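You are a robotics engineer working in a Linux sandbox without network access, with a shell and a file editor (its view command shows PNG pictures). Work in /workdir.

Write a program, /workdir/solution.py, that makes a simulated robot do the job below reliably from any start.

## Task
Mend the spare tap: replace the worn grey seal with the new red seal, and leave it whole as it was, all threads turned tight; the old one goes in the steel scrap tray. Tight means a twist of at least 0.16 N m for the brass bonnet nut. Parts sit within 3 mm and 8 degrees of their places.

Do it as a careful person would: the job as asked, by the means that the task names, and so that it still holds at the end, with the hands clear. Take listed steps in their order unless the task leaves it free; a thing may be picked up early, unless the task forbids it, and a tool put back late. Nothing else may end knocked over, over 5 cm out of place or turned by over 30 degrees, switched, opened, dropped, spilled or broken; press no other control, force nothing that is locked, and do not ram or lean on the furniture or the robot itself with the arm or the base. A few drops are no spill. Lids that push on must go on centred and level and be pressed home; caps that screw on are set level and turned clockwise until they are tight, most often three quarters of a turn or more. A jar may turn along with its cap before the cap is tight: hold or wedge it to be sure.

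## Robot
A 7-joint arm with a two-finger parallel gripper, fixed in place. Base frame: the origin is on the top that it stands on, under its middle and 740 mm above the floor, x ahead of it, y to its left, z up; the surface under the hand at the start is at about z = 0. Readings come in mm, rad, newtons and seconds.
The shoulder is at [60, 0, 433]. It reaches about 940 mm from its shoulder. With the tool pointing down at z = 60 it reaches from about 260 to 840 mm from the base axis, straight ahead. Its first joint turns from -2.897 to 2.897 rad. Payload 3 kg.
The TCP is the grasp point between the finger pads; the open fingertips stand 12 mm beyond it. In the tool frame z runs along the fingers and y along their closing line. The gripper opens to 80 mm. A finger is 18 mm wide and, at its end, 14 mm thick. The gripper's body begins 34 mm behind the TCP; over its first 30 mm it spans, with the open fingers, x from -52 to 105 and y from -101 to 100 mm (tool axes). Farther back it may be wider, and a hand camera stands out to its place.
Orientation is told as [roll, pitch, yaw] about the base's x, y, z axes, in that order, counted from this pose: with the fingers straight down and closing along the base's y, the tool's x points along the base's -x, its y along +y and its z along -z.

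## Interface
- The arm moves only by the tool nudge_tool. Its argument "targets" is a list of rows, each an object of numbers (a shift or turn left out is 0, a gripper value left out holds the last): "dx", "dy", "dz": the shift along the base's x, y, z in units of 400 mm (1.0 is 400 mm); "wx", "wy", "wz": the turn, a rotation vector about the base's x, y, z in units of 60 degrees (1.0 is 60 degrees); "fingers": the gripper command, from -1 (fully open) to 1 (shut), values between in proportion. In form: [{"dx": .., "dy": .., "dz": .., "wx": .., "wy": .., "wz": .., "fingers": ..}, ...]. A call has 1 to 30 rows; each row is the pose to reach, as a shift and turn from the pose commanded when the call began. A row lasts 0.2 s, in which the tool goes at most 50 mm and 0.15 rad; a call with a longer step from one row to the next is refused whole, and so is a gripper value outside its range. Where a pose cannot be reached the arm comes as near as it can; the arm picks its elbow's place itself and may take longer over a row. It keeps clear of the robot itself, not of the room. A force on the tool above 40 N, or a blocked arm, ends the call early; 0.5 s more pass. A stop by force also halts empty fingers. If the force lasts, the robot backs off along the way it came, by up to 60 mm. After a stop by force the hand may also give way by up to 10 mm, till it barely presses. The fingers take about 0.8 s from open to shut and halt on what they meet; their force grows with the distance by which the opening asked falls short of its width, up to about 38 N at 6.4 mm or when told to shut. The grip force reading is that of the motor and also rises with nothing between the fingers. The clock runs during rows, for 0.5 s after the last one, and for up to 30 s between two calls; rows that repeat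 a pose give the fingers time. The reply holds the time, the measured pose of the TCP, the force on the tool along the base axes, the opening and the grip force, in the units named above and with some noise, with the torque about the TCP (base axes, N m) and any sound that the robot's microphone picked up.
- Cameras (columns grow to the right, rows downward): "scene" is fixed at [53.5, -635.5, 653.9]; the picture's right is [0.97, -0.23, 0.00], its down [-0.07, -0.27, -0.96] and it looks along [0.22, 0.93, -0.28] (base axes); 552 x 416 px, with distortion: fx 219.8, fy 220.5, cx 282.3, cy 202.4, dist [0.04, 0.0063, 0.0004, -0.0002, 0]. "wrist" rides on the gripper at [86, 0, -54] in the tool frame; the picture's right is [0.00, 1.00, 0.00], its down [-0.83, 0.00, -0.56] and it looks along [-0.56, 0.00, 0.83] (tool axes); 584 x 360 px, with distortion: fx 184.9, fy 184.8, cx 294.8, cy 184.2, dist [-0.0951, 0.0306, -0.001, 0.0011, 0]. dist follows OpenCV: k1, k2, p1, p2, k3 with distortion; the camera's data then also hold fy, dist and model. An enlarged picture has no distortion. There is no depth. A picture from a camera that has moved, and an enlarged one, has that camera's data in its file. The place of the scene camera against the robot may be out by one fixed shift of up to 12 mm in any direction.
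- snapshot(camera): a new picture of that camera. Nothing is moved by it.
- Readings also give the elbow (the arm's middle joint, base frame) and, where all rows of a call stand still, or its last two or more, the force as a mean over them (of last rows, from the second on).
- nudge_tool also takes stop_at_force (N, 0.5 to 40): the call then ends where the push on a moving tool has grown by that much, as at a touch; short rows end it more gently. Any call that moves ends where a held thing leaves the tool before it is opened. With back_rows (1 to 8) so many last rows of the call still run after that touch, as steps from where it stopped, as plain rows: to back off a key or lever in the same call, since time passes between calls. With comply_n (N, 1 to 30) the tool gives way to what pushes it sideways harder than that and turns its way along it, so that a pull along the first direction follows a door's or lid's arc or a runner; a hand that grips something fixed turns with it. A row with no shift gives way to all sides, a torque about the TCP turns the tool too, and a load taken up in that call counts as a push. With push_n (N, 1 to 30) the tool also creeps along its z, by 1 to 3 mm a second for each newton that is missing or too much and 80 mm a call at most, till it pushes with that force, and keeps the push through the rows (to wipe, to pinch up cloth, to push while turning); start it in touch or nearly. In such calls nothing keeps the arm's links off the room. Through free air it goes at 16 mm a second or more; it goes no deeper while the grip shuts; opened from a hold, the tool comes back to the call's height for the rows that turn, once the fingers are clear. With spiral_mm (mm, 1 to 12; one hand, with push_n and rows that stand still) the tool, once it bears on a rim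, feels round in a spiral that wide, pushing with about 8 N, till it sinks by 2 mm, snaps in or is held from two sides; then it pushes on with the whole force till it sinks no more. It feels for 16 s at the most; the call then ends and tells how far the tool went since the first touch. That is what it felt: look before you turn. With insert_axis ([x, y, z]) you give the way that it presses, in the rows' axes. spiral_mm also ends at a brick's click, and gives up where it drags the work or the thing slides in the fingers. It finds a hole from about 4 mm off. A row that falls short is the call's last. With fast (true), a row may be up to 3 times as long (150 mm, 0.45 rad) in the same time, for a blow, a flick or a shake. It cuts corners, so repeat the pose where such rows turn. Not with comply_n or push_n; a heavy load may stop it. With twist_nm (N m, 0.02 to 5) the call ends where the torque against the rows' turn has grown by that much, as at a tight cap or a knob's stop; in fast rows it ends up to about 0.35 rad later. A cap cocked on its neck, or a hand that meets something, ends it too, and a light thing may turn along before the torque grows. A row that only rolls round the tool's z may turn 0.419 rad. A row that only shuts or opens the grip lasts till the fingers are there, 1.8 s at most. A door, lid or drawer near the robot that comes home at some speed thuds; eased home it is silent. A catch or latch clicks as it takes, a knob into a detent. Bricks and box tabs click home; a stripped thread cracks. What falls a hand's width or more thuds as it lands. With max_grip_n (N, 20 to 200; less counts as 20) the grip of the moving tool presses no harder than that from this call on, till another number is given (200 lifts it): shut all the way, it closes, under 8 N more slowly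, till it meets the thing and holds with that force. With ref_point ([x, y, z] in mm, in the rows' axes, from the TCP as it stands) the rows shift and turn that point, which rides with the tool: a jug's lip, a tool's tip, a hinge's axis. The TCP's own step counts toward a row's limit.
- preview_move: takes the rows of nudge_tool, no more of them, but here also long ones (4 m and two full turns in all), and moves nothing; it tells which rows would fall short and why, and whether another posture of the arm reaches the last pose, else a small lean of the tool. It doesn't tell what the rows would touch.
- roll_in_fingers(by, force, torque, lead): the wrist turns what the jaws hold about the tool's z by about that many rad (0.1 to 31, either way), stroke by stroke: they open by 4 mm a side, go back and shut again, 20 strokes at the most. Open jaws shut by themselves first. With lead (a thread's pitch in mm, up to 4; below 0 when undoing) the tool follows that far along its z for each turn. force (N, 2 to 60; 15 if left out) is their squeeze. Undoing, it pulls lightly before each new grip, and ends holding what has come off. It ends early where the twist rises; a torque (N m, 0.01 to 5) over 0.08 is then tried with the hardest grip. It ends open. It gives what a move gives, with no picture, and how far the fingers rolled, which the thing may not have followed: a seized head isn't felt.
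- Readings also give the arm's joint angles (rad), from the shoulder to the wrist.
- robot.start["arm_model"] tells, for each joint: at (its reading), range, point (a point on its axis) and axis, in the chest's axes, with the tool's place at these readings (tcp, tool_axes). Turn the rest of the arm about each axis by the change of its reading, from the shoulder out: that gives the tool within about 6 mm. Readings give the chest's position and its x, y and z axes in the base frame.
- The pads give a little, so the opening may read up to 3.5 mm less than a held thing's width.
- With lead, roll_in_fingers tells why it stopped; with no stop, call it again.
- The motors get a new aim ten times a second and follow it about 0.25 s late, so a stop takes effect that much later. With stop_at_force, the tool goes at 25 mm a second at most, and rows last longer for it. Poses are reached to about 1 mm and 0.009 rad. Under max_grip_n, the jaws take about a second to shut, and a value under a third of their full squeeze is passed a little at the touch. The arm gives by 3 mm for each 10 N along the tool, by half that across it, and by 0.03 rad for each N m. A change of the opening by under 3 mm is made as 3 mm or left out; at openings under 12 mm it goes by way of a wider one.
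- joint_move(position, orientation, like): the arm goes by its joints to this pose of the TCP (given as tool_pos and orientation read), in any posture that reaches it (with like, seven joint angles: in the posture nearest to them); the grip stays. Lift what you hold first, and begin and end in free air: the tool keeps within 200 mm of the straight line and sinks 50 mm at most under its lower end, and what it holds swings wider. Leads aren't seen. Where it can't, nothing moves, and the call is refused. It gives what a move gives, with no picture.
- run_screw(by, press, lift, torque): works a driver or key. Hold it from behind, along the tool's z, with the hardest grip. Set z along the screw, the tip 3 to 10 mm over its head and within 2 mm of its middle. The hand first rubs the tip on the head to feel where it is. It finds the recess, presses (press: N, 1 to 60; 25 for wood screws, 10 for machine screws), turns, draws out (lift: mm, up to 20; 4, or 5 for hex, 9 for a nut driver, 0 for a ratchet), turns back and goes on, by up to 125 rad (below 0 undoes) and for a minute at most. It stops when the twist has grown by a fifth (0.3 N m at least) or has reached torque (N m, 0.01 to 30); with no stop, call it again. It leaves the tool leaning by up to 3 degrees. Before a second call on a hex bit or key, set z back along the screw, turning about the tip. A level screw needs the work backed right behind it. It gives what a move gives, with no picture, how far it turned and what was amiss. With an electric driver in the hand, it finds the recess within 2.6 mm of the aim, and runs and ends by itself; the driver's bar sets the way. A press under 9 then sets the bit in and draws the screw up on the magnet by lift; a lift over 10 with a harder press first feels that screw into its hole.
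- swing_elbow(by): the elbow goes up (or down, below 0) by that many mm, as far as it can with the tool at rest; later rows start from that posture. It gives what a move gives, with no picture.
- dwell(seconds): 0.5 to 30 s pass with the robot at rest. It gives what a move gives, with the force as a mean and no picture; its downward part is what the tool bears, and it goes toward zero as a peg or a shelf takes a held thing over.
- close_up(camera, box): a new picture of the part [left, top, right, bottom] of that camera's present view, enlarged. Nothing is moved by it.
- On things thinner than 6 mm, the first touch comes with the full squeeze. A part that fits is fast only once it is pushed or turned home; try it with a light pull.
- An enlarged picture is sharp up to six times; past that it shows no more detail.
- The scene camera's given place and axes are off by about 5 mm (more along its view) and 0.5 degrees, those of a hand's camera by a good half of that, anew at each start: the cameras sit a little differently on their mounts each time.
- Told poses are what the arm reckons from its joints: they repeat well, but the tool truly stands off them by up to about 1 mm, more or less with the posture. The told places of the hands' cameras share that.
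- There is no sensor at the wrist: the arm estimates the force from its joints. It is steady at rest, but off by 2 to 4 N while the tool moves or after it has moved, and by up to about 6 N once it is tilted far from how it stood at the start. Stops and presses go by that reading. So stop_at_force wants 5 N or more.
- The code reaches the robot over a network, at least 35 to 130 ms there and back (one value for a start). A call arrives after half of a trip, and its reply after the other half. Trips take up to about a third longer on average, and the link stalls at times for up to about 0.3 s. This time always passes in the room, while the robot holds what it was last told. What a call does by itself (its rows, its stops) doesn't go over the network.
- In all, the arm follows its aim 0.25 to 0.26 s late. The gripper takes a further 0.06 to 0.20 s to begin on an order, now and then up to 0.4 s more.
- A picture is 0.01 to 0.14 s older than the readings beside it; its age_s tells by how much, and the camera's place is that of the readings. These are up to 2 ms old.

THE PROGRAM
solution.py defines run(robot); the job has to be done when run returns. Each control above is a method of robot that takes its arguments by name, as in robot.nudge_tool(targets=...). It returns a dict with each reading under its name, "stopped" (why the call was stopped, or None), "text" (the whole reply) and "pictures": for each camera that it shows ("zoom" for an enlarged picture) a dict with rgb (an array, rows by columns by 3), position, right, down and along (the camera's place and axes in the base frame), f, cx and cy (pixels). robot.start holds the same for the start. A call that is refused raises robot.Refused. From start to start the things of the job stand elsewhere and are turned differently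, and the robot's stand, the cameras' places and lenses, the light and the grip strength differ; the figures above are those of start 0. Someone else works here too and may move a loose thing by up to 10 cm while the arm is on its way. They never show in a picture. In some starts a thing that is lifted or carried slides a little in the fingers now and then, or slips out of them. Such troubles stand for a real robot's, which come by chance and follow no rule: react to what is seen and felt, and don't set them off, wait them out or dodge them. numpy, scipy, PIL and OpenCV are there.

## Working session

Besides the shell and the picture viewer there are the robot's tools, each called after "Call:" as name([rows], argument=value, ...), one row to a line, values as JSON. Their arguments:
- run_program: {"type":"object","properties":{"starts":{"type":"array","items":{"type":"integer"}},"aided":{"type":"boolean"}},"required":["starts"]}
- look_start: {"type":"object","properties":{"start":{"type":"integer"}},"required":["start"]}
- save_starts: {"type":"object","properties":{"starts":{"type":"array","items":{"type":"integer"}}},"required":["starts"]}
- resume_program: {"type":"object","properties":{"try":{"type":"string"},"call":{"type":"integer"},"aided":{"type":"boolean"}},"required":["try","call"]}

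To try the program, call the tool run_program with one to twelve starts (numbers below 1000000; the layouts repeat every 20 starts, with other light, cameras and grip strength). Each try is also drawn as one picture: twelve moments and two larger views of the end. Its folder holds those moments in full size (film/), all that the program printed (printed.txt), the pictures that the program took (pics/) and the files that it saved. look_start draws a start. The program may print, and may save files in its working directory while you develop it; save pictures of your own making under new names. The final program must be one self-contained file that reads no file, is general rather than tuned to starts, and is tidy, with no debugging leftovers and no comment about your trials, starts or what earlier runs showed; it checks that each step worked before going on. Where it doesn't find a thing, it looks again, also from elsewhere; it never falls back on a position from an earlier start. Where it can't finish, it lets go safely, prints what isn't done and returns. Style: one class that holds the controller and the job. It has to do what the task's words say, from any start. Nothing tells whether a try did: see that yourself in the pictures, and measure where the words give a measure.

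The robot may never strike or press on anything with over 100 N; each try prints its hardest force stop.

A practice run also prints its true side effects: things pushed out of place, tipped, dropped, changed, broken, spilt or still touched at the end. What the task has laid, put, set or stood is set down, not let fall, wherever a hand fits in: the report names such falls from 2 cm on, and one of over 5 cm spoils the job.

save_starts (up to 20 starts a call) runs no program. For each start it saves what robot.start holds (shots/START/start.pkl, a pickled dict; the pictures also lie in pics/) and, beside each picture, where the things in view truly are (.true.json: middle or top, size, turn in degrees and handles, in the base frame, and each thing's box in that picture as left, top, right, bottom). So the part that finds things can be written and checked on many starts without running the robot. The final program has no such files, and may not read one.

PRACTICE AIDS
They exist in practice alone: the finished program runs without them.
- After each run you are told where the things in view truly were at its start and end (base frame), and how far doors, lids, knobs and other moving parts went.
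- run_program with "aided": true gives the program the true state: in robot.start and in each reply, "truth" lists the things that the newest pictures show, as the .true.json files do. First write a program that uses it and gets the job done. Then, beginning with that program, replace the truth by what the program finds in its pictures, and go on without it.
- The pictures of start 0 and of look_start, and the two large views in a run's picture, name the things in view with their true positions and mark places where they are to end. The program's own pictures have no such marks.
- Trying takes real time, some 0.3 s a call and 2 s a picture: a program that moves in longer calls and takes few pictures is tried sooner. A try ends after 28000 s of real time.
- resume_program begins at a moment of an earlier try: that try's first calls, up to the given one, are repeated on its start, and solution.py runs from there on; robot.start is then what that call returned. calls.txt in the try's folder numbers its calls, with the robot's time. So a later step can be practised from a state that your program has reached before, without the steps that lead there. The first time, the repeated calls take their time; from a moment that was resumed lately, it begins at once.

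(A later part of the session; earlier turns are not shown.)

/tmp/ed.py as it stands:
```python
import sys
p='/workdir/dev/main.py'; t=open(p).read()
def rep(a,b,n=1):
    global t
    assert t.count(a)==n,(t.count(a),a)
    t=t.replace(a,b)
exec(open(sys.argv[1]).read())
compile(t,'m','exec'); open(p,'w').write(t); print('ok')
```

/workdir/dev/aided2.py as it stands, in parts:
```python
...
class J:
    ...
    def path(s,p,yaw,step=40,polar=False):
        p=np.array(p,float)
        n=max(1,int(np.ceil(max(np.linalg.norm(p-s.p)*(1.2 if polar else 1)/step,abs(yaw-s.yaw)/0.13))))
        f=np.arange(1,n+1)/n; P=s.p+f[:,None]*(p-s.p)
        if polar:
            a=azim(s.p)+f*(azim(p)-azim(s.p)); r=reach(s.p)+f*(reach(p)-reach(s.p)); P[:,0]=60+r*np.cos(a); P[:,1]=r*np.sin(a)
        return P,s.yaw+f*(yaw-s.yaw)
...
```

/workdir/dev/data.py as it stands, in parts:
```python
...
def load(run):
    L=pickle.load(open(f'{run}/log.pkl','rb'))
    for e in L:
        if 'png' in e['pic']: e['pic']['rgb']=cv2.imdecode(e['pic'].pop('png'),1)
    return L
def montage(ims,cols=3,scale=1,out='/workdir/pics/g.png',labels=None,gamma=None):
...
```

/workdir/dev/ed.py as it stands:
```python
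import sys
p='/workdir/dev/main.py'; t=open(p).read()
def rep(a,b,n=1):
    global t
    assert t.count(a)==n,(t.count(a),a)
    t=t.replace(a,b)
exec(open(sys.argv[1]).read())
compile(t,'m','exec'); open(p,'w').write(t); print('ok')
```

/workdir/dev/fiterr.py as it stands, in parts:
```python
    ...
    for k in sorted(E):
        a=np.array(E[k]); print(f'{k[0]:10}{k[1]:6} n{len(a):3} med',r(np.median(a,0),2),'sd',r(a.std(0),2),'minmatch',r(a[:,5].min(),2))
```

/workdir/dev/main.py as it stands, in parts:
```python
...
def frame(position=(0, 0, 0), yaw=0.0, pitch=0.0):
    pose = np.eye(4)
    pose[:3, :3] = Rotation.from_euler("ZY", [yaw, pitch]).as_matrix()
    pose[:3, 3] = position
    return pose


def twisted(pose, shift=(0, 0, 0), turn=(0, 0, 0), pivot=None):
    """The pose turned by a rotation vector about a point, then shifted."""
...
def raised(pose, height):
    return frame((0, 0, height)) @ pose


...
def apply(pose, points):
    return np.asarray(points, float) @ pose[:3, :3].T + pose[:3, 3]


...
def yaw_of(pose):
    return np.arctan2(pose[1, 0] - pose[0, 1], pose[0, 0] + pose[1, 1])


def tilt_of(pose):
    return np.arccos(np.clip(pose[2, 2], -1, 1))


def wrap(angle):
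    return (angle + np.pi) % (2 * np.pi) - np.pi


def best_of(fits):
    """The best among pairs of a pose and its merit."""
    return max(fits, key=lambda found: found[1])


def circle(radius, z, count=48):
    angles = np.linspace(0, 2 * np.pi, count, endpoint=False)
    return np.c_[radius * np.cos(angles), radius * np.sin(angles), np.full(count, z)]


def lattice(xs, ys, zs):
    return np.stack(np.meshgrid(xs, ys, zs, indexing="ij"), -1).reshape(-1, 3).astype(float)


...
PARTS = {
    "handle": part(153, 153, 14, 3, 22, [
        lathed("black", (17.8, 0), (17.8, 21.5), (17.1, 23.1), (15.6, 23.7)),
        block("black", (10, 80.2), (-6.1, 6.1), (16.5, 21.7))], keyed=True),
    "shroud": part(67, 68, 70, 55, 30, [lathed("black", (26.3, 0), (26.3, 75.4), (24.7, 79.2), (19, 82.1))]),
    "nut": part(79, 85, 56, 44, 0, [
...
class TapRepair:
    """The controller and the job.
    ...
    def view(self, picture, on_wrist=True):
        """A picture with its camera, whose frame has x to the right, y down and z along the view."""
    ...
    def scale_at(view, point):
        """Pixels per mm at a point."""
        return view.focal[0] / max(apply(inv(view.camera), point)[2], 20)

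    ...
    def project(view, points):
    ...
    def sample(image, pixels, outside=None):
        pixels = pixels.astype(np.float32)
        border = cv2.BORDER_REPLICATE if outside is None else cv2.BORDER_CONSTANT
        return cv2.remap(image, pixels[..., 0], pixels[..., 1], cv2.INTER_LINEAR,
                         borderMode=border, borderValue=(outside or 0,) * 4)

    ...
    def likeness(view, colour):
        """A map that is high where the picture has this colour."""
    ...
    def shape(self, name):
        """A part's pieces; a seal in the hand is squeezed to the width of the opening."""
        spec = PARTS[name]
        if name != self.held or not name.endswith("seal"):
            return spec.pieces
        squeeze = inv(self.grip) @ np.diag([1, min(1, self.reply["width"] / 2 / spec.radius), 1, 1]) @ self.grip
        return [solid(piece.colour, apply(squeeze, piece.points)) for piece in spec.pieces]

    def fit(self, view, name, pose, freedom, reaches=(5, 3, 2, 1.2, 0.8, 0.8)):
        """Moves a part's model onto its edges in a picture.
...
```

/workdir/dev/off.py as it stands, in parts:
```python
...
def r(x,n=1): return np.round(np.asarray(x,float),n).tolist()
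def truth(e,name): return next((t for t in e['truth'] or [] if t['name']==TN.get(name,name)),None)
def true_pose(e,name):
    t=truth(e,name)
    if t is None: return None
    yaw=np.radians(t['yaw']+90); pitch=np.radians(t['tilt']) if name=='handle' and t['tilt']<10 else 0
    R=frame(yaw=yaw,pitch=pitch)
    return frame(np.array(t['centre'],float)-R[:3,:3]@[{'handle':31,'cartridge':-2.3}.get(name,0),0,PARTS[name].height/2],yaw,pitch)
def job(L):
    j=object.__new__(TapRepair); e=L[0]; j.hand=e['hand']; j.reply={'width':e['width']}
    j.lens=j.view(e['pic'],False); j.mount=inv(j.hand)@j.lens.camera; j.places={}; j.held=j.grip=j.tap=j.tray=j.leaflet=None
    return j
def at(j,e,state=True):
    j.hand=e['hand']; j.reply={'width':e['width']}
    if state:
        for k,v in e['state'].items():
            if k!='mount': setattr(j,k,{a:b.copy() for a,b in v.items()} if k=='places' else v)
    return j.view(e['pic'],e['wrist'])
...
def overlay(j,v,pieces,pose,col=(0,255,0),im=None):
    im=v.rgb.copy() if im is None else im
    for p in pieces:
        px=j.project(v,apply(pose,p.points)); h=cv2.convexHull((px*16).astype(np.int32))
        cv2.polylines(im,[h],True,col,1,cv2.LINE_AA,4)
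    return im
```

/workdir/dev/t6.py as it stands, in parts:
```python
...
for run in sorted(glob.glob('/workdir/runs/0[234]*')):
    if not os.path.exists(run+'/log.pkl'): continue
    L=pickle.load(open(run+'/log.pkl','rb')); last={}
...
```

View /workdir/runs/049_start135/film.png

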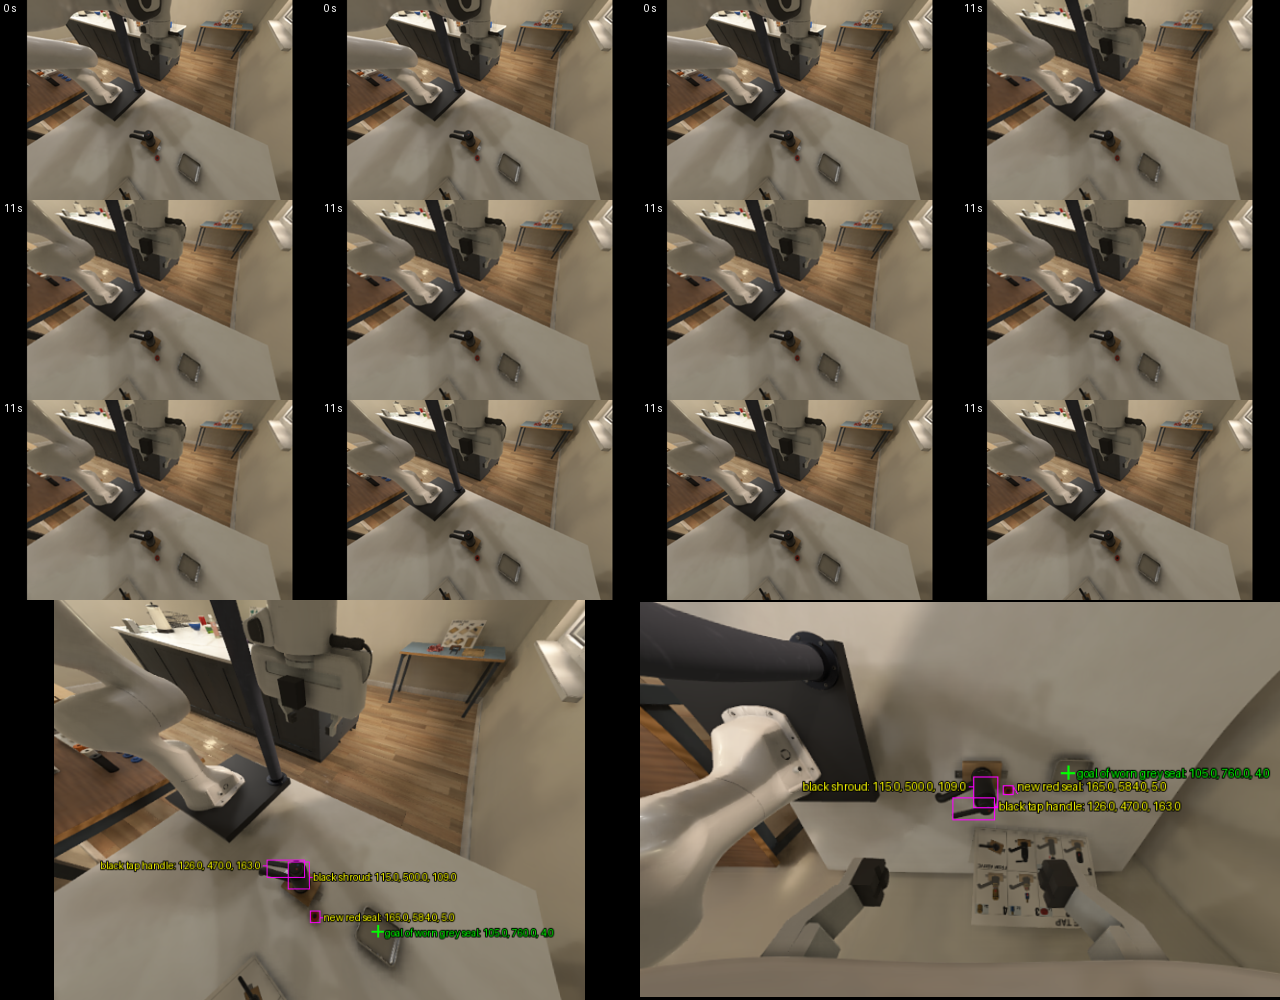

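```bash
cd /workdir; cat dev/off.py; cat > /tmp/v.py <<'E'
import sys; sys.path.insert(0,'/workdir/dev')
from off import *
ims=[];lab=[]
for run,calls in (('048_start132',(204,209,231,236)),('048_start136',(132,136,148,151)),('048_start141',None)):
    L=load('/workdir/runs/'+run); j=job(L)
    es=[e for e in L if calls and e['call'] in calls] if calls else [e for e in L if e['tag'].endswith('recognise')][:4]
    for e in es:
        j.mount=e['state']['mount']; v=at(j,e); ims.append(v.rgb); lab.append(f"{run[-3:]} {e['call']} {e['tag'][-12:]}")
montage(ims,4,0.6,labels=lab,gamma=0.6)
E
./p /tmp/v.py
```

```text
"""offline replay helpers"""
import sys; sys.path.insert(0,'/workdir/dev')
import importlib, main as M
from main import *
from data import load, montage
TN = {"handle": "black tap handle", "shroud": "black shroud", "nut": "brass bonnet nut", "cartridge": "blue tap cartridge", "old seal": "worn grey seal", "new seal": "new red seal"}
def r(x,n=1): return np.round(np.asarray(x,float),n).tolist()
def truth(e,name): return next((t for t in e['truth'] or [] if t['name']==TN.get(name,name)),None)
def true_pose(e,name):
    t=truth(e,name)
    if t is None: return None
    yaw=np.radians(t['yaw']+90); pitch=np.radians(t['tilt']) if name=='handle' and t['tilt']<10 else 0
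    R=frame(yaw=yaw,pitch=pitch)
    return frame(np.array(t['centre'],float)-R[:3,:3]@[{'handle':31,'cartridge':-2.3}.get(name,0),0,PARTS[name].height/2],yaw,pitch)
def job(L):
    j=object.__new__(TapRepair); e=L[0]; j.hand=e['hand']; j.reply={'width':e['width']}
    j.lens=j.view(e['pic'],False); j.mount=inv(j.hand)@j.lens.camera; j.places={}; j.held=j.grip=j.tap=j.tray=j.leaflet=None
    return j
def at(j,e,state=True):
    j.hand=e['hand']; j.reply={'width':e['width']}
    if state:
        for k,v in e['state'].items():
            if k!='mount': setattr(j,k,{a:b.copy() for a,b in v.items()} if k=='places' else v)
    return j.view(e['pic'],e['wrist'])
def recal(j,L):
    S=[]; 
    for e in L:
        if e['tag']=='survey' and 'dist' not in e['pic']:
            v=at(j,e); d=j.find_dots(v,np.r_[j.tap[:2,3],177.5],20)
            if d is not None: S.append((v,d))
    j.calibrate(S); return S
def overlay(j,v,pieces,pose,col=(0,255,0),im=None):
    im=v.rgb.copy() if im is None else im
    for p in pieces:
        px=j.project(v,apply(pose,p.points)); h=cv2.convexHull((px*16).astype(np.int32))
        cv2.polylines(im,[h],True,col,1,cv2.LINE_AA,4)
    return im
```

View /workdir/pics/g.png

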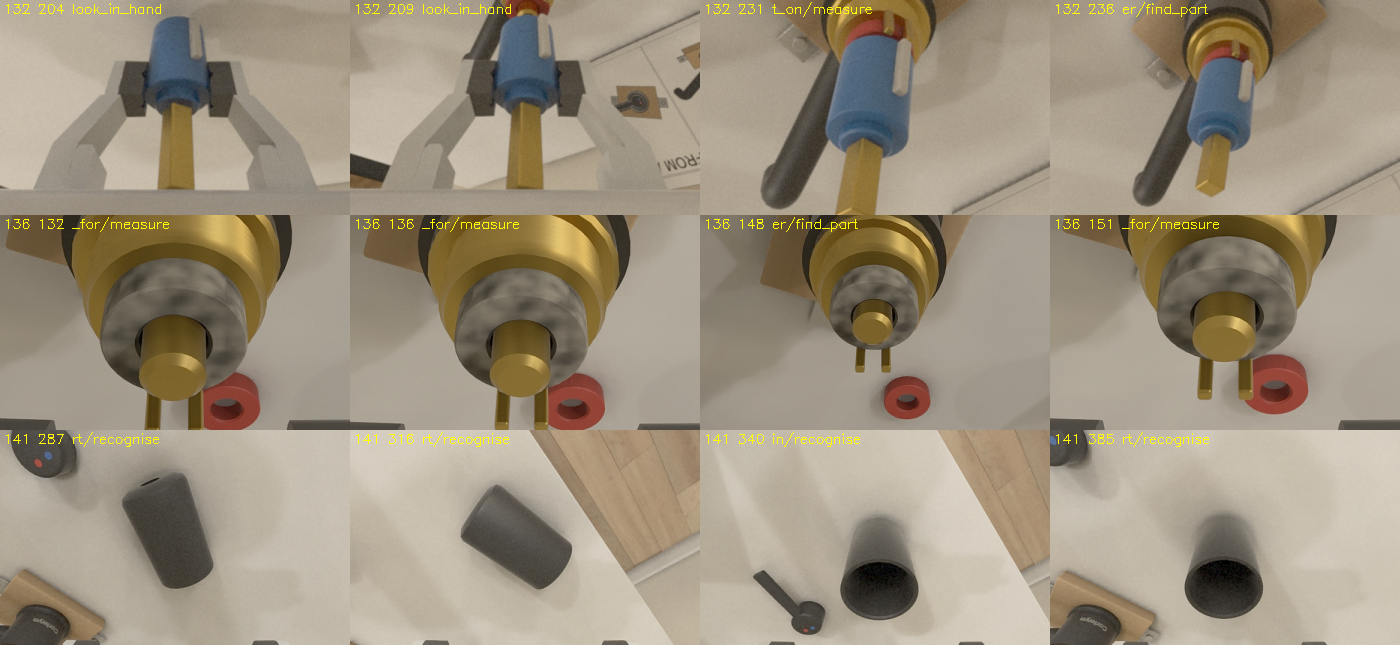

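```bash
cd /workdir; cat > dev/coll.py <<'E'
"""collect log entries with truth into small per-part pickles"""
from off import *
import glob,pickle,collections
out=collections.defaultdict(list)
for d in sorted(glob.glob('/workdir/runs/0*_start*')):
    if int(d.split('/')[-1][:3])<35: continue
    try: L=pickle.load(open(d+'/log.pkl','rb'))
    except Exception: continue
    for i,e in enumerate(L):
        if e['name'] in PARTS and 'dist' not in e['pic'] and e['truth'] and truth(e,e['name']) and e['state'].get('tap') is not None:
            e=dict(e,run=d.split('/')[-1]); rec=e['tag'].endswith('recognise')
            if not rec: e['state']={k:v for k,v in e['state'].items() if k!='table'}
            out[('rec' if rec else e['name'])].append(e)
for k,v in out.items(): pickle.dump(v,open('/workdir/dev/c_'+k.replace(' ','_')+'.pkl','wb')); print(k,len(v))
E
./p dev/coll.py; cat >> dev/off.py <<'E'
import pickle
def cases(k):
    for e in pickle.load(open('/workdir/dev/c_'+k.replace(' ','_')+'.pkl','rb')):
        j=object.__new__(TapRepair); j.barred=[]; j.mount=e['state']['mount']
        e['pic']['rgb']=cv2.imdecode(e['pic']['png'],1)
        yield j,at(j,e),e
E
cat > /tmp/v.py <<'E'
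import sys; sys.path.insert(0,'/workdir/dev')
from off import *
import collections
R=collections.defaultdict(list)
for j,v,e in cases('cartridge'):
    t=truth(e,'cartridge')
    if t['tilt']>3 or not e.get('fits'): continue
    T=true_pose(e,'cartridge'); n,p,m=e['fits'][-1]
    R[e['tag'].replace('take_off/move_aside','off')].append((round(np.degrees(wrap(yaw_of(p)-yaw_of(T)))),round(m,2)))
for k,x in R.items(): print(k,[a for a,b in x],'minmatch',min(b for a,b in x))
E
./p /tmp/v.py
```

```text
handle 262
shroud 470
nut 301
cartridge 307
old seal 157
new seal 226
rec 72
off/pick/reach_for/measure [0, 0, 0, 1, 3, 0, -1, 1, -1, 0, -2, -1, 0, 1, -1, -1, -2, 0, -1, 0, 1, -2, -2, 0, -1, -2, 1, 2, 1, -2, 0, -1, -2, 0, 1, -2] minmatch 0.88
off/pick/look_in_hand [0, 1, 0, 0, -1, -1, 0, 0, -1, 2, 0, -1, 1, -1, 1, 0, 1, 0, 0, 0, 1, -1, -3, 0, 0, -2, 0, 0, 1, -1, 0, -1, 0, 0, 1, 1] minmatch 0.89
off/set_down/park/look_in_hand [1, 0, 0, 0, 0, -1, 0, -1, 1, 2, -1, -2, 1, 0, 1, -1, 0, 0, 0, -1, 1, -1, -3, 0, 0, -2, 1, 0, 0, 0, 0, 0, 0] minmatch 0.89
off/set_down/park/measure [0, 0, 0, 0, 0, -1, 0, -1, 0, 3, -2, 0, 0, 0, 0, 0, -1, 0, 0, 0, 0, -2, 0, 0, 0, -1, 0, 2, 0, 0, 0, 0, 0, 0, -2] minmatch 0.95
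put_on/fetch/pick/reach_for/measure [0, 0, 0, -1, 0, -1, 0, 3, -2, 0, 0, 0, 0, 0, -2, 0, 0, 0, 0, -2, 0, 0, 0, 0, -91, -2, 1, 2, 0, 0, 0, 0, 0, 1, -3] minmatch 0.89
put_on/fetch/pick/look_in_hand [1, 0, 0, 0, 0, -1, 0, 3, -2, -1, 0, 0, 0, -3, 0, 0, -1, 1, -3, -2, 0, 0, -2, -2, 1, 2, -1, 0, 0, 0, 0, 1, -4] minmatch 0.91
put_on/look_in_hand [0, 0, 1, 0, 1, 0, 0, 5, 0, -1, -1, -2, 0, -1, -2, 0, -1, 1, 1, -2, -2, 0, 0, 1, 1, 12, -1, 0, 0, -1, 0, 0, -4] minmatch 0.85
put_on/measure [-5, 0, 0, -1, 0, 0, -1, 1, -1, -1, -1, -1, -2, -1, -2, 0, -1, 0, 0, -2, -2, 0, 0, -2, 2, 1, -1, 1, -2, -2, 0, -2] minmatch 0.87
pick/reach_for/measure [0, 0, -1, -1, 0, -1, -1, -1, 90, 177, -97, -2, 0] minmatch 0.63
pick/look_in_hand [-1, 0] minmatch 0.99
fetch/pick/reach_for/measure [0] minmatch 0.93
fetch/pick/look_in_hand [0] minmatch 0.97
park/look_in_hand [-1] minmatch 1.0
park/measure [0] minmatch 0.96
fetch/pick/reach_for/make_room/move_aside/pick/reach_for/measure [60] minmatch 0.07
```

```bash
cd /workdir; cat > /tmp/v.py <<'E'
import sys; sys.path.insert(0,'/workdir/dev')
from off import *
import collections
base=TapRepair.likeness
for k in (0,0.5,1,2):
    def lk(view,colour):
        if colour=='grey':
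            if 'g2' not in view.maps: view.maps['g2']=base(view,'black')-k*base(view,'brass')
            return view.maps['g2']
        return base(view,colour)
    TapRepair.likeness=staticmethod(lk)
    R=collections.defaultdict(list)
    for j,v,e in cases('old seal'):
        n='old seal'; T=true_pose(e,n)
        if truth(e,n)['tilt']>3: continue
        if e['tag'].endswith('reach_for/measure') and T[2,3]>50:
            p,m=j.fit(v,n,raised(j.tap,92),(2,)); p2,m2=j.fit(v,n,p,(0,1),reaches=(2,1.2,.8,.8)); R['tap'].append((m,p[2,3]-T[2,3])); R['tap2'].append((m2,norm(p2[:2,3]-T[:2,3])))
        elif e['tag'].endswith('look_in_hand'):
            p,m=j.fit(v,n,j.hand@j.grip,(0,1)); R[e['tag'][-17:]].append((m,norm(p[:2,3]-T[:2,3])))
        elif e['tag']=='scrap/measure':
            p,m=j.fit(v,n,j.places[n],(0,1)); R['tray'].append((m,norm(p[:2,3]-T[:2,3])))
    print('k',k)
    for a,x in R.items():
        x=np.array(x); print('  ',a,len(x),'match low',r(np.sort(x[:,0])[:5],2),'med',r(np.median(x[:,0]),2),'err',r(np.sort(abs(x[:,1]))[-3:]))
E
./p /tmp/v.py
```

```text
k 0
   tap 37 match low [0.64, 0.65, 0.66, 0.66, 0.66] med 0.94 err [1.1, 1.1, 1.1]
   tap2 37 match low [0.65, 0.67, 0.67, 0.67, 0.68] med 0.95 err [1.2, 1.3, 1.6]
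   pick/look_in_hand 35 match low [0.61, 0.73, 0.77, 0.78, 0.8] med 0.84 err [1.5, 1.8, 3.2]
   crap/look_in_hand 32 match low [0.64, 0.71, 0.72, 0.75, 0.76] med 0.95 err [1.9, 2.0, 2.2]
   tray 35 match low [0.92, 0.97, 0.98, 0.98, 0.98] med 1.0 err [1.1, 1.2, 1.5]
k 0.5
   tap 37 match low [0.9, 0.94, 0.94, 0.96, 0.96] med 0.99 err [1.1, 1.1, 1.1]
   tap2 37 match low [0.94, 0.96, 0.96, 0.96, 0.97] med 1.0 err [1.3, 1.3, 1.5]
   pick/look_in_hand 35 match low [0.51, 0.83, 0.83, 0.84, 0.84] med 0.88 err [1.6, 1.6, 1.8]
   crap/look_in_hand 32 match low [0.63, 0.71, 0.74, 0.77, 0.77] med 0.95 err [1.9, 2.0, 2.2]
   tray 35 match low [0.93, 0.97, 0.98, 0.98, 0.98] med 1.0 err [1.1, 1.2, 1.5]
k 1
   tap 37 match low [0.81, 0.94, 0.96, 0.96, 0.97] med 0.99 err [1.1, 1.1, 1.1]
   tap2 37 match low [0.94, 0.96, 0.96, 0.96, 0.97] med 1.0 err [1.2, 1.3, 1.5]
   pick/look_in_hand 35 match low [0.51, 0.81, 0.83, 0.83, 0.84] med 0.87 err [1.6, 1.6, 1.8]
   crap/look_in_hand 32 match low [0.62, 0.7, 0.75, 0.77, 0.79] med 0.94 err [1.9, 2.0, 2.2]
   tray 35 match low [0.94, 0.97, 0.98, 0.98, 0.98] med 1.0 err [1.2, 1.2, 1.5]
k 2
   tap 37 match low [0.78, 0.94, 0.96, 0.96, 0.97] med 0.99 err [1.1, 1.1, 1.1]
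   tap2 37 match low [0.94, 0.96, 0.96, 0.96, 0.97] med 0.99 err [1.2, 1.3, 1.5]
   pick/look_in_hand 35 match low [0.53, 0.79, 0.81, 0.81, 0.81] med 0.87 err [1.6, 1.7, 1.9]
   crap/look_in_hand 32 match low [0.62, 0.73, 0.77, 0.78, 0.81] med 0.92 err [1.9, 2.0, 2.2]
   tray 35 match low [0.94, 0.95, 0.96, 0.96, 0.97] med 1.0 err [1.2, 1.3, 1.5]
```

```bash
cd /workdir; cat > /tmp/e.py <<'E'
rep('''            if colour in ("black", "grey"):
                view.maps[colour] = -0.4 * np.log(np.maximum(np.maximum(red, green), blue) + 20)
            else:
                view.maps[colour] = {"brass": 0.7 * (red + green - 2 * blue), "blue": blue - red,
                                     "white": red - blue, "red": red - green}[colour] / total
''','''            dark = -0.4 * np.log(np.maximum(np.maximum(red, green), blue) + 20)
            yellow = 0.7 * (red + green - 2 * blue) / total
            view.maps.update(black=dark, brass=yellow, grey=dark - 0.6 * yellow, red=(red - green) / total,
                             blue=(blue - red) / total, white=(red - blue) / total)
''')
E
python3 dev/ed.py /tmp/e.py; cat > /tmp/v.py <<'E'
import sys; sys.path.insert(0,'/workdir/dev')
from off import *
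ims=[];lab=[]
for n in ('old seal','cartridge','new seal','shroud','nut','handle'):
  for j,v,e in cases(n):
    if e['tag'].endswith('look_in_hand') or e['tag'].endswith('reach_for/measure') and e['run']=='048_start130' and n=='cartridge' and e['call']>210:
        g=j.hand@j.grip if j.held else j.places[n]
        p,m=j.fit(v,n,g,(0,1)+(5,)*PARTS[n].keyed)
        if m<0.72 or not j.held:
            p2,m2=j.fit(v,n,g,(0,1,2,4)+(5,)*PARTS[n].keyed)
            ims.append(overlay(j,v,j.shape(n),g)); lab.append(f"{e['run'][-3:]} {e['call']} {m:.2f} {m2:.2f}")
print(len(ims)); montage(ims[:20],5,0.5,labels=lab,gamma=0.6)
E
./p /tmp/v.py
```

```text
ok
88
```

View /workdir/pics/g.png

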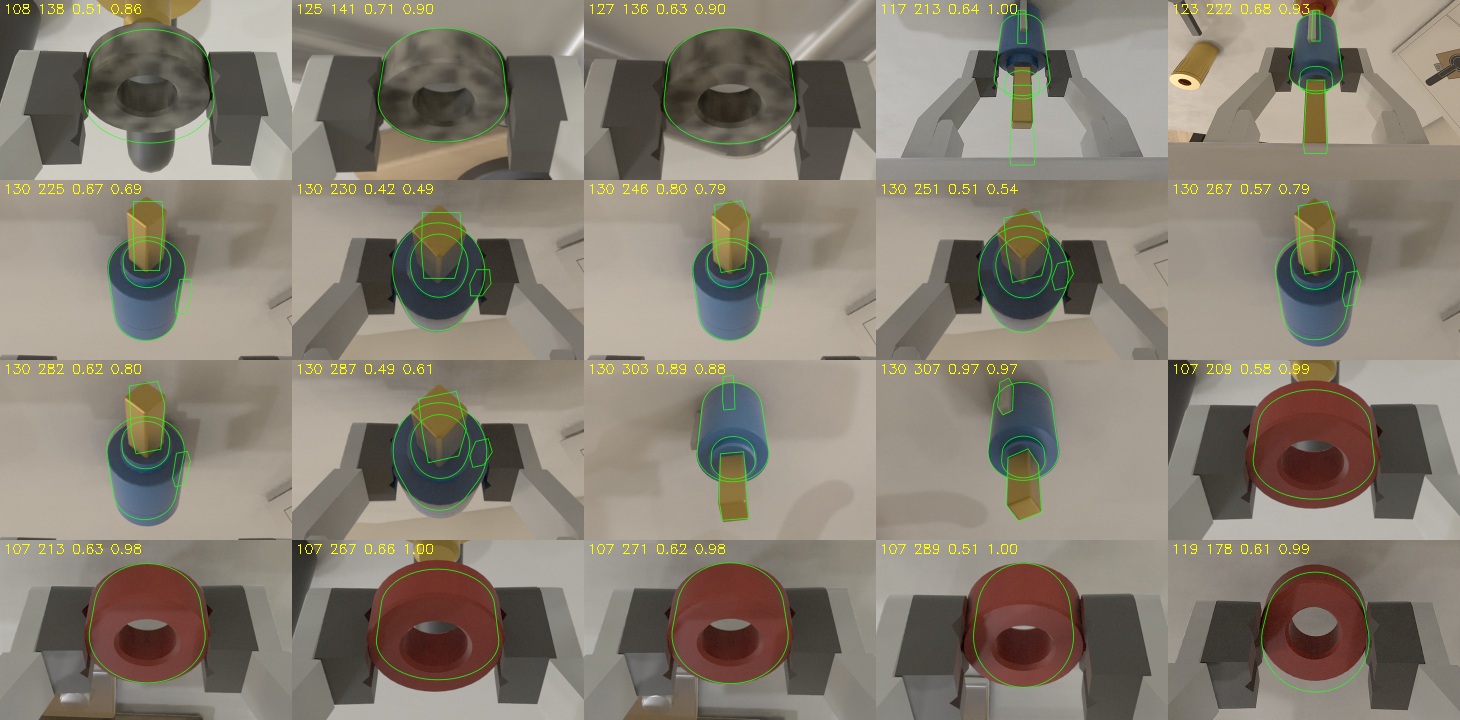

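```bash
cd /workdir; cat > /tmp/v.py <<'E'
import sys; sys.path.insert(0,'/workdir/dev')
from off import *
ims=[];lab=[]
for j,v,e in cases('rec'):
    n=e['name']; t=truth(e,n)
    if n not in('shroud',) or norm(np.array(t['centre'][:2])-e['spot'][:2])>60: continue
    c=np.array(t['centre'],float); spec=PARTS[n]; res=[]
    if t['tilt']<5 or t['tilt']>175: cands=[twisted(frame(c-[0,0,41]),turn=(a,0,0),pivot=c) for a in (0,np.pi)]
    else: cands=[frame(c,np.radians(t['yaw'])+a)@frame(pitch=np.pi/2)@frame((0,0,-41)) for a in np.arange(4)*np.pi/2]
    for p in cands: res.append(j.fit(v,n,p,(0,1,5)))
    p,m=best_of(res)
    print(e['run'],e['call'],t['centre'],t['tilt'],t.get('size'),[round(m,2) for p,m in res])
    im=overlay(j,v,spec.pieces,p); px=j.project(v,c).astype(int); s=int(j.scale_at(v,c)*75)
    ims.append(cv2.resize(cv2.getRectSubPix(im,(2*s,2*s),tuple(map(float,px))),(340,340))); lab.append(f"{e['run'][-3:]} {e['call']} {t['tilt']}")
montage(ims[:12],4,1,labels=lab,gamma=0.5)
E
./p /tmp/v.py
```

```text
040_start108 282 [141.0, -739.0, 27.0] 90 [53.0, 53.0, 83.0] [0.1, 0.64, 0.11, 0.63]
041_start108 12 [141.0, -739.0, 27.0] 90 [53.0, 53.0, 83.0] [0.1, 0.77, 0.08, 0.65]
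042_start108 12 [116.0, -684.0, 41.0] 0 [53.0, 53.0, 83.0] [0.99, 0.37]
043_start116 27 [119.0, 384.0, 27.0] 90 [53.0, 53.0, 83.0] [0.01, 0.57, 0.05, 0.86]
043_start116 51 [138.0, 392.0, 41.0] 0 [53.0, 53.0, 83.0] [1.0, 0.38]
046_start123 87 [-54.0, -451.0, 41.0] 0 [53.0, 53.0, 83.0] [0.94, 0.38]
046_start129 269 [400.0, -316.0, 41.0] 0 [53.0, 53.0, 83.0] [0.88, 0.4]
048_start141 287 [378.0, 423.0, 27.0] 90 [53.0, 53.0, 83.0] [0.01, 0.49, 0.01, 0.57]
048_start141 316 [288.0, 525.0, 27.0] 90 [53.0, 53.0, 83.0] [0.01, 0.45, 0.02, 0.6]
048_start141 340 [221.0, 407.0, 41.0] 180 [53.0, 53.0, 83.0] [0.71, 0.94]
048_start141 385 [425.0, 441.0, 41.0] 180 [53.0, 53.0, 83.0] [0.56, 0.71]
048_start141 454 [423.0, 443.0, 41.0] 180 [53.0, 53.0, 83.0] [0.54, 0.65]
048_start141 500 [422.0, 438.0, 41.0] 180 [53.0, 53.0, 83.0] [0.58, 0.69]
048_start141 547 [423.0, 442.0, 41.0] 180 [53.0, 53.0, 83.0] [0.55, 0.74]
```

View /workdir/pics/g.png

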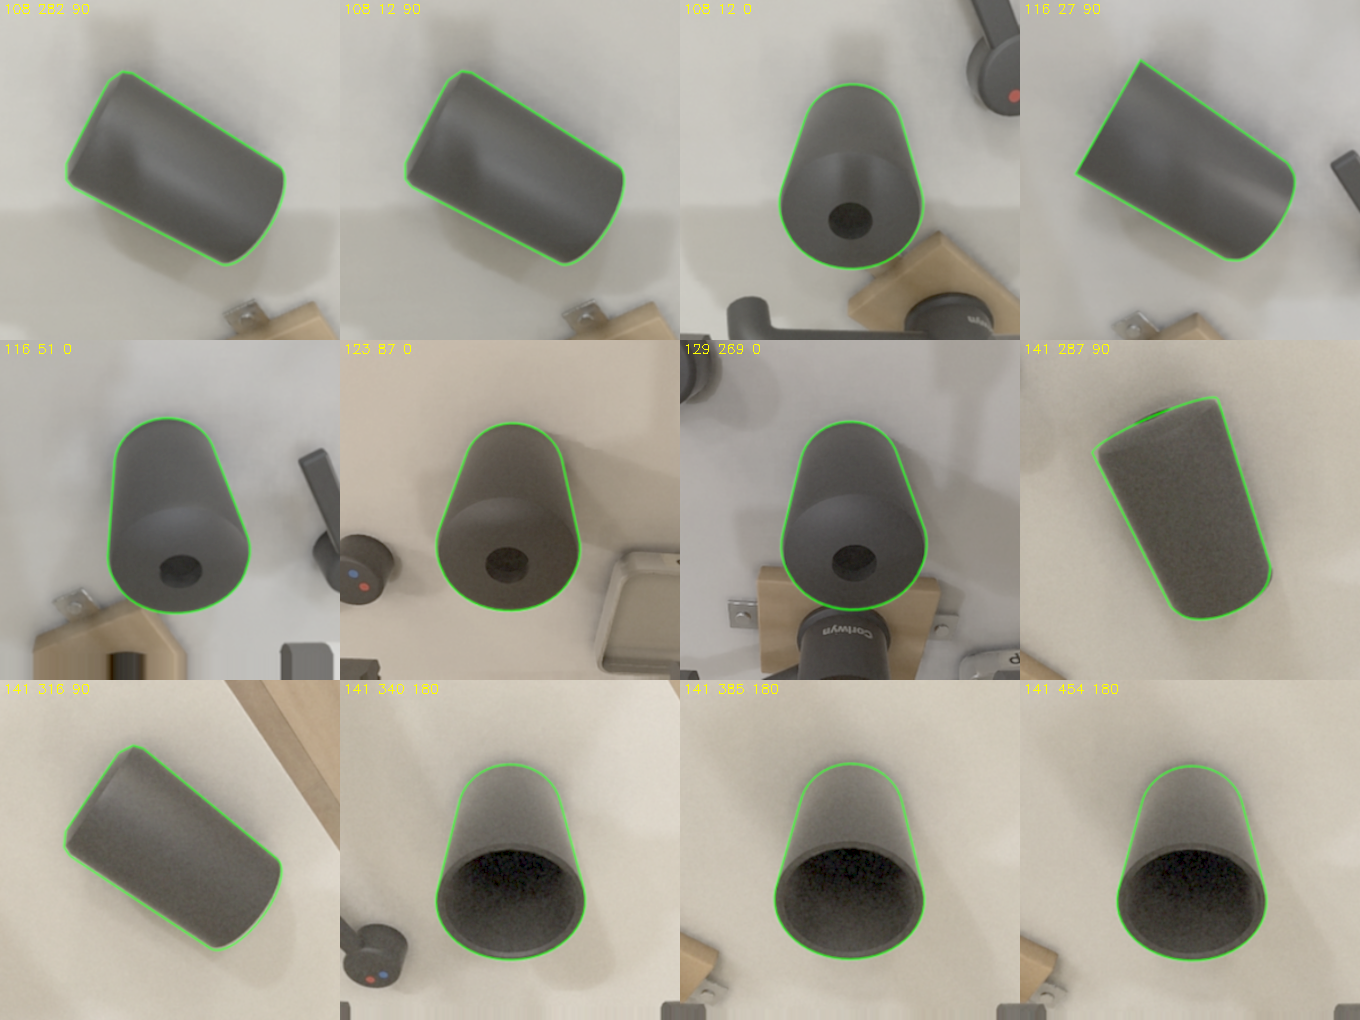

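```bash
cd /workdir; cat > /tmp/v.py <<'E'
import sys; sys.path.insert(0,'/workdir/dev')
from off import *
import collections
ims=[];lab=[];R=collections.defaultdict(list)
def feat(j,v,n,pose):
    spec=PARTS[n]; eye=apply(inv(pose),v.camera[:3,3]); top=eye[2]>spec.height/2; z=spec.height*top
    cosv=abs(eye[2]-z)/norm(eye-[0,0,z]); D=j.likeness(v,'black')
    def ring(rad,shift): return j.sample(D,j.project(v,apply(pose,circle(rad,z,24)+shift))[None])[0]
    S=lattice(np.arange(-4,5,1),np.arange(-4,5,1),[0])
    hole=max(np.percentile(ring(4.5,s)-ring(10.5,s),25) for s in S)
    wide=max(np.percentile(ring(spec.radius-6,s)-ring(spec.radius-1.2,s),35) for s in S)
    return top,cosv,hole,wide
for n in ('shroud','nut'):
  for j,v,e in cases(n):
    t=truth(e,n)
    if not e['tag'].endswith('measure') or not e.get('fits') or t['centre'][2]>60: continue
    _,p,m=e['fits'][-1]
    if m<0.45: continue
    top,cosv,hole,wide=feat(j,v,n,p)
    if t['tilt']<5: R[n].append((hole,wide)); continue
    print(n,e['run'],e['call'],t['tilt'],'m',round(m,2),top,r([cosv,hole,wide],2))
    ims.append(overlay(j,v,PARTS[n].pieces,p)); lab.append(f"{e['run'][:3]} {e['call']} {t['tilt']}")
for n,x in R.items(): x=np.array(x); print(n,len(x),'hole',r(np.percentile(x[:,0],[0,5,50,100]),2),'wide',r(np.percentile(x[:,1],[0,50,95,100]),2))
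montage(ims[:20],5,0.48,labels=lab,gamma=0.5)
E
./p /tmp/v.py
```

```text
shroud 043_start116 30 90 m 0.97 True [0.46, 0.29, 0.07]
shroud 048_start141 291 90 m 0.7 True [0.77, 0.0, 0.23]
shroud 048_start141 320 90 m 0.74 True [0.77, 0.02, 0.23]
shroud 048_start141 343 180 m 0.84 True [0.71, -0.03, 0.43]
shroud 048_start141 372 180 m 0.6 True [0.8, 0.0, 0.23]
shroud 048_start141 388 180 m 0.64 True [0.76, -0.02, 0.43]
shroud 048_start141 457 180 m 0.63 True [0.76, -0.03, 0.44]
shroud 048_start141 487 180 m 0.53 True [0.87, 0.0, 0.24]
shroud 048_start141 503 180 m 0.65 True [0.75, -0.03, 0.43]
shroud 048_start141 534 180 m 0.55 True [0.82, -0.0, 0.23]
shroud 048_start141 550 180 m 0.74 True [0.71, -0.02, 0.39]
shroud 048_start141 578 180 m 0.6 True [0.8, -0.01, 0.21]
nut 044_start116 51 90 m 0.83 False [0.7, -0.03, 0.36]
nut 044_start116 73 90 m 0.75 True [0.79, 0.03, -0.0]
shroud 75 hole [0.01, 0.14, 0.17, 0.3] wide [0.0, 0.16, 0.25, 0.37]
nut 73 hole [0.06, 0.08, 0.14, 0.38] wide [-0.02, 0.01, 0.02, 0.02]
```

View /workdir/pics/g.png

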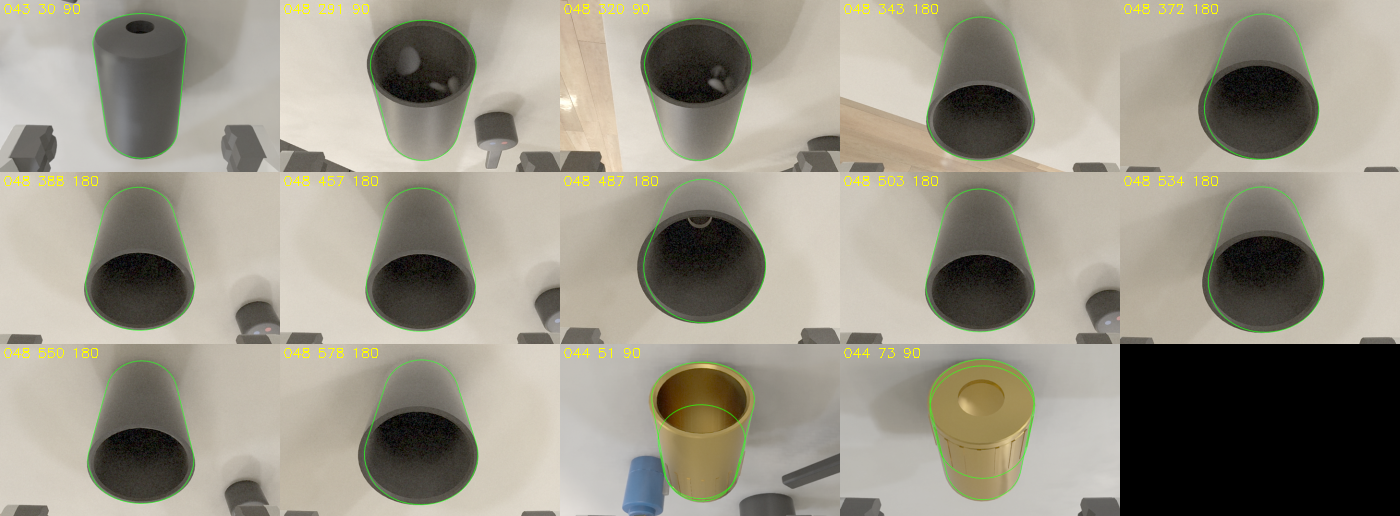

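```bash
cd /workdir; cat > /tmp/v.py <<'E'
import sys; sys.path.insert(0,'/workdir/dev')
from off import *
import collections
R=collections.defaultdict(list)
for n in ('shroud','nut'):
  for j,v,e in cases(n):
    t=truth(e,n); spec=PARTS[n]
    if not e['tag'].endswith('measure') or not e.get('fits') or t['centre'][2]>60: continue
    _,p,m=e['fits'][-1]
    if m<0.45: continue
    p=p.copy(); p[2,3]-=apply(p,spec.corners)[:,2].min()
    fr=(0,1)+(5,)*int(tilt_of(p)>0.3)
    p,m=j.fit(v,n,p,fr)
    q=p@frame((0,0,spec.height),0,np.pi); q,m2=j.fit(v,n,q,fr)
    if t['tilt']<5: R[n].append((m,m2)); continue
    print(n,e['run'],e['call'],t['tilt'],r([m,m2],2))
for n,x in R.items(): x=np.array(x); print(n,len(x),r(x[np.argsort(x[:,0]-x[:,1])[:6]],2))
E
./p /tmp/v.py
```

```text
shroud 043_start116 30 90 [0.97, 0.7]
shroud 048_start141 291 90 [0.79, 0.76]
shroud 048_start141 320 90 [0.79, 0.75]
shroud 048_start141 343 180 [0.84, 0.85]
shroud 048_start141 372 180 [0.6, 0.72]
shroud 048_start141 388 180 [0.67, 0.47]
shroud 048_start141 457 180 [0.7, 0.5]
shroud 048_start141 487 180 [0.52, 0.66]
shroud 048_start141 503 180 [0.68, 0.52]
shroud 048_start141 534 180 [0.55, 0.74]
shroud 048_start141 550 180 [0.66, 0.78]
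shroud 048_start141 578 180 [0.6, 0.75]
nut 044_start116 51 90 [0.83, 0.86]
nut 044_start116 73 90 [0.91, 0.84]
shroud 75 [[0.0, 0.0], [0.78, 0.36], [0.81, 0.35], [0.93, 0.46], [0.9, 0.39], [0.97, 0.45]]
nut 73 [[0.68, 0.85], [0.82, 0.92], [0.78, 0.88], [0.8, 0.84], [0.81, 0.84], [0.89, 0.91]]
```

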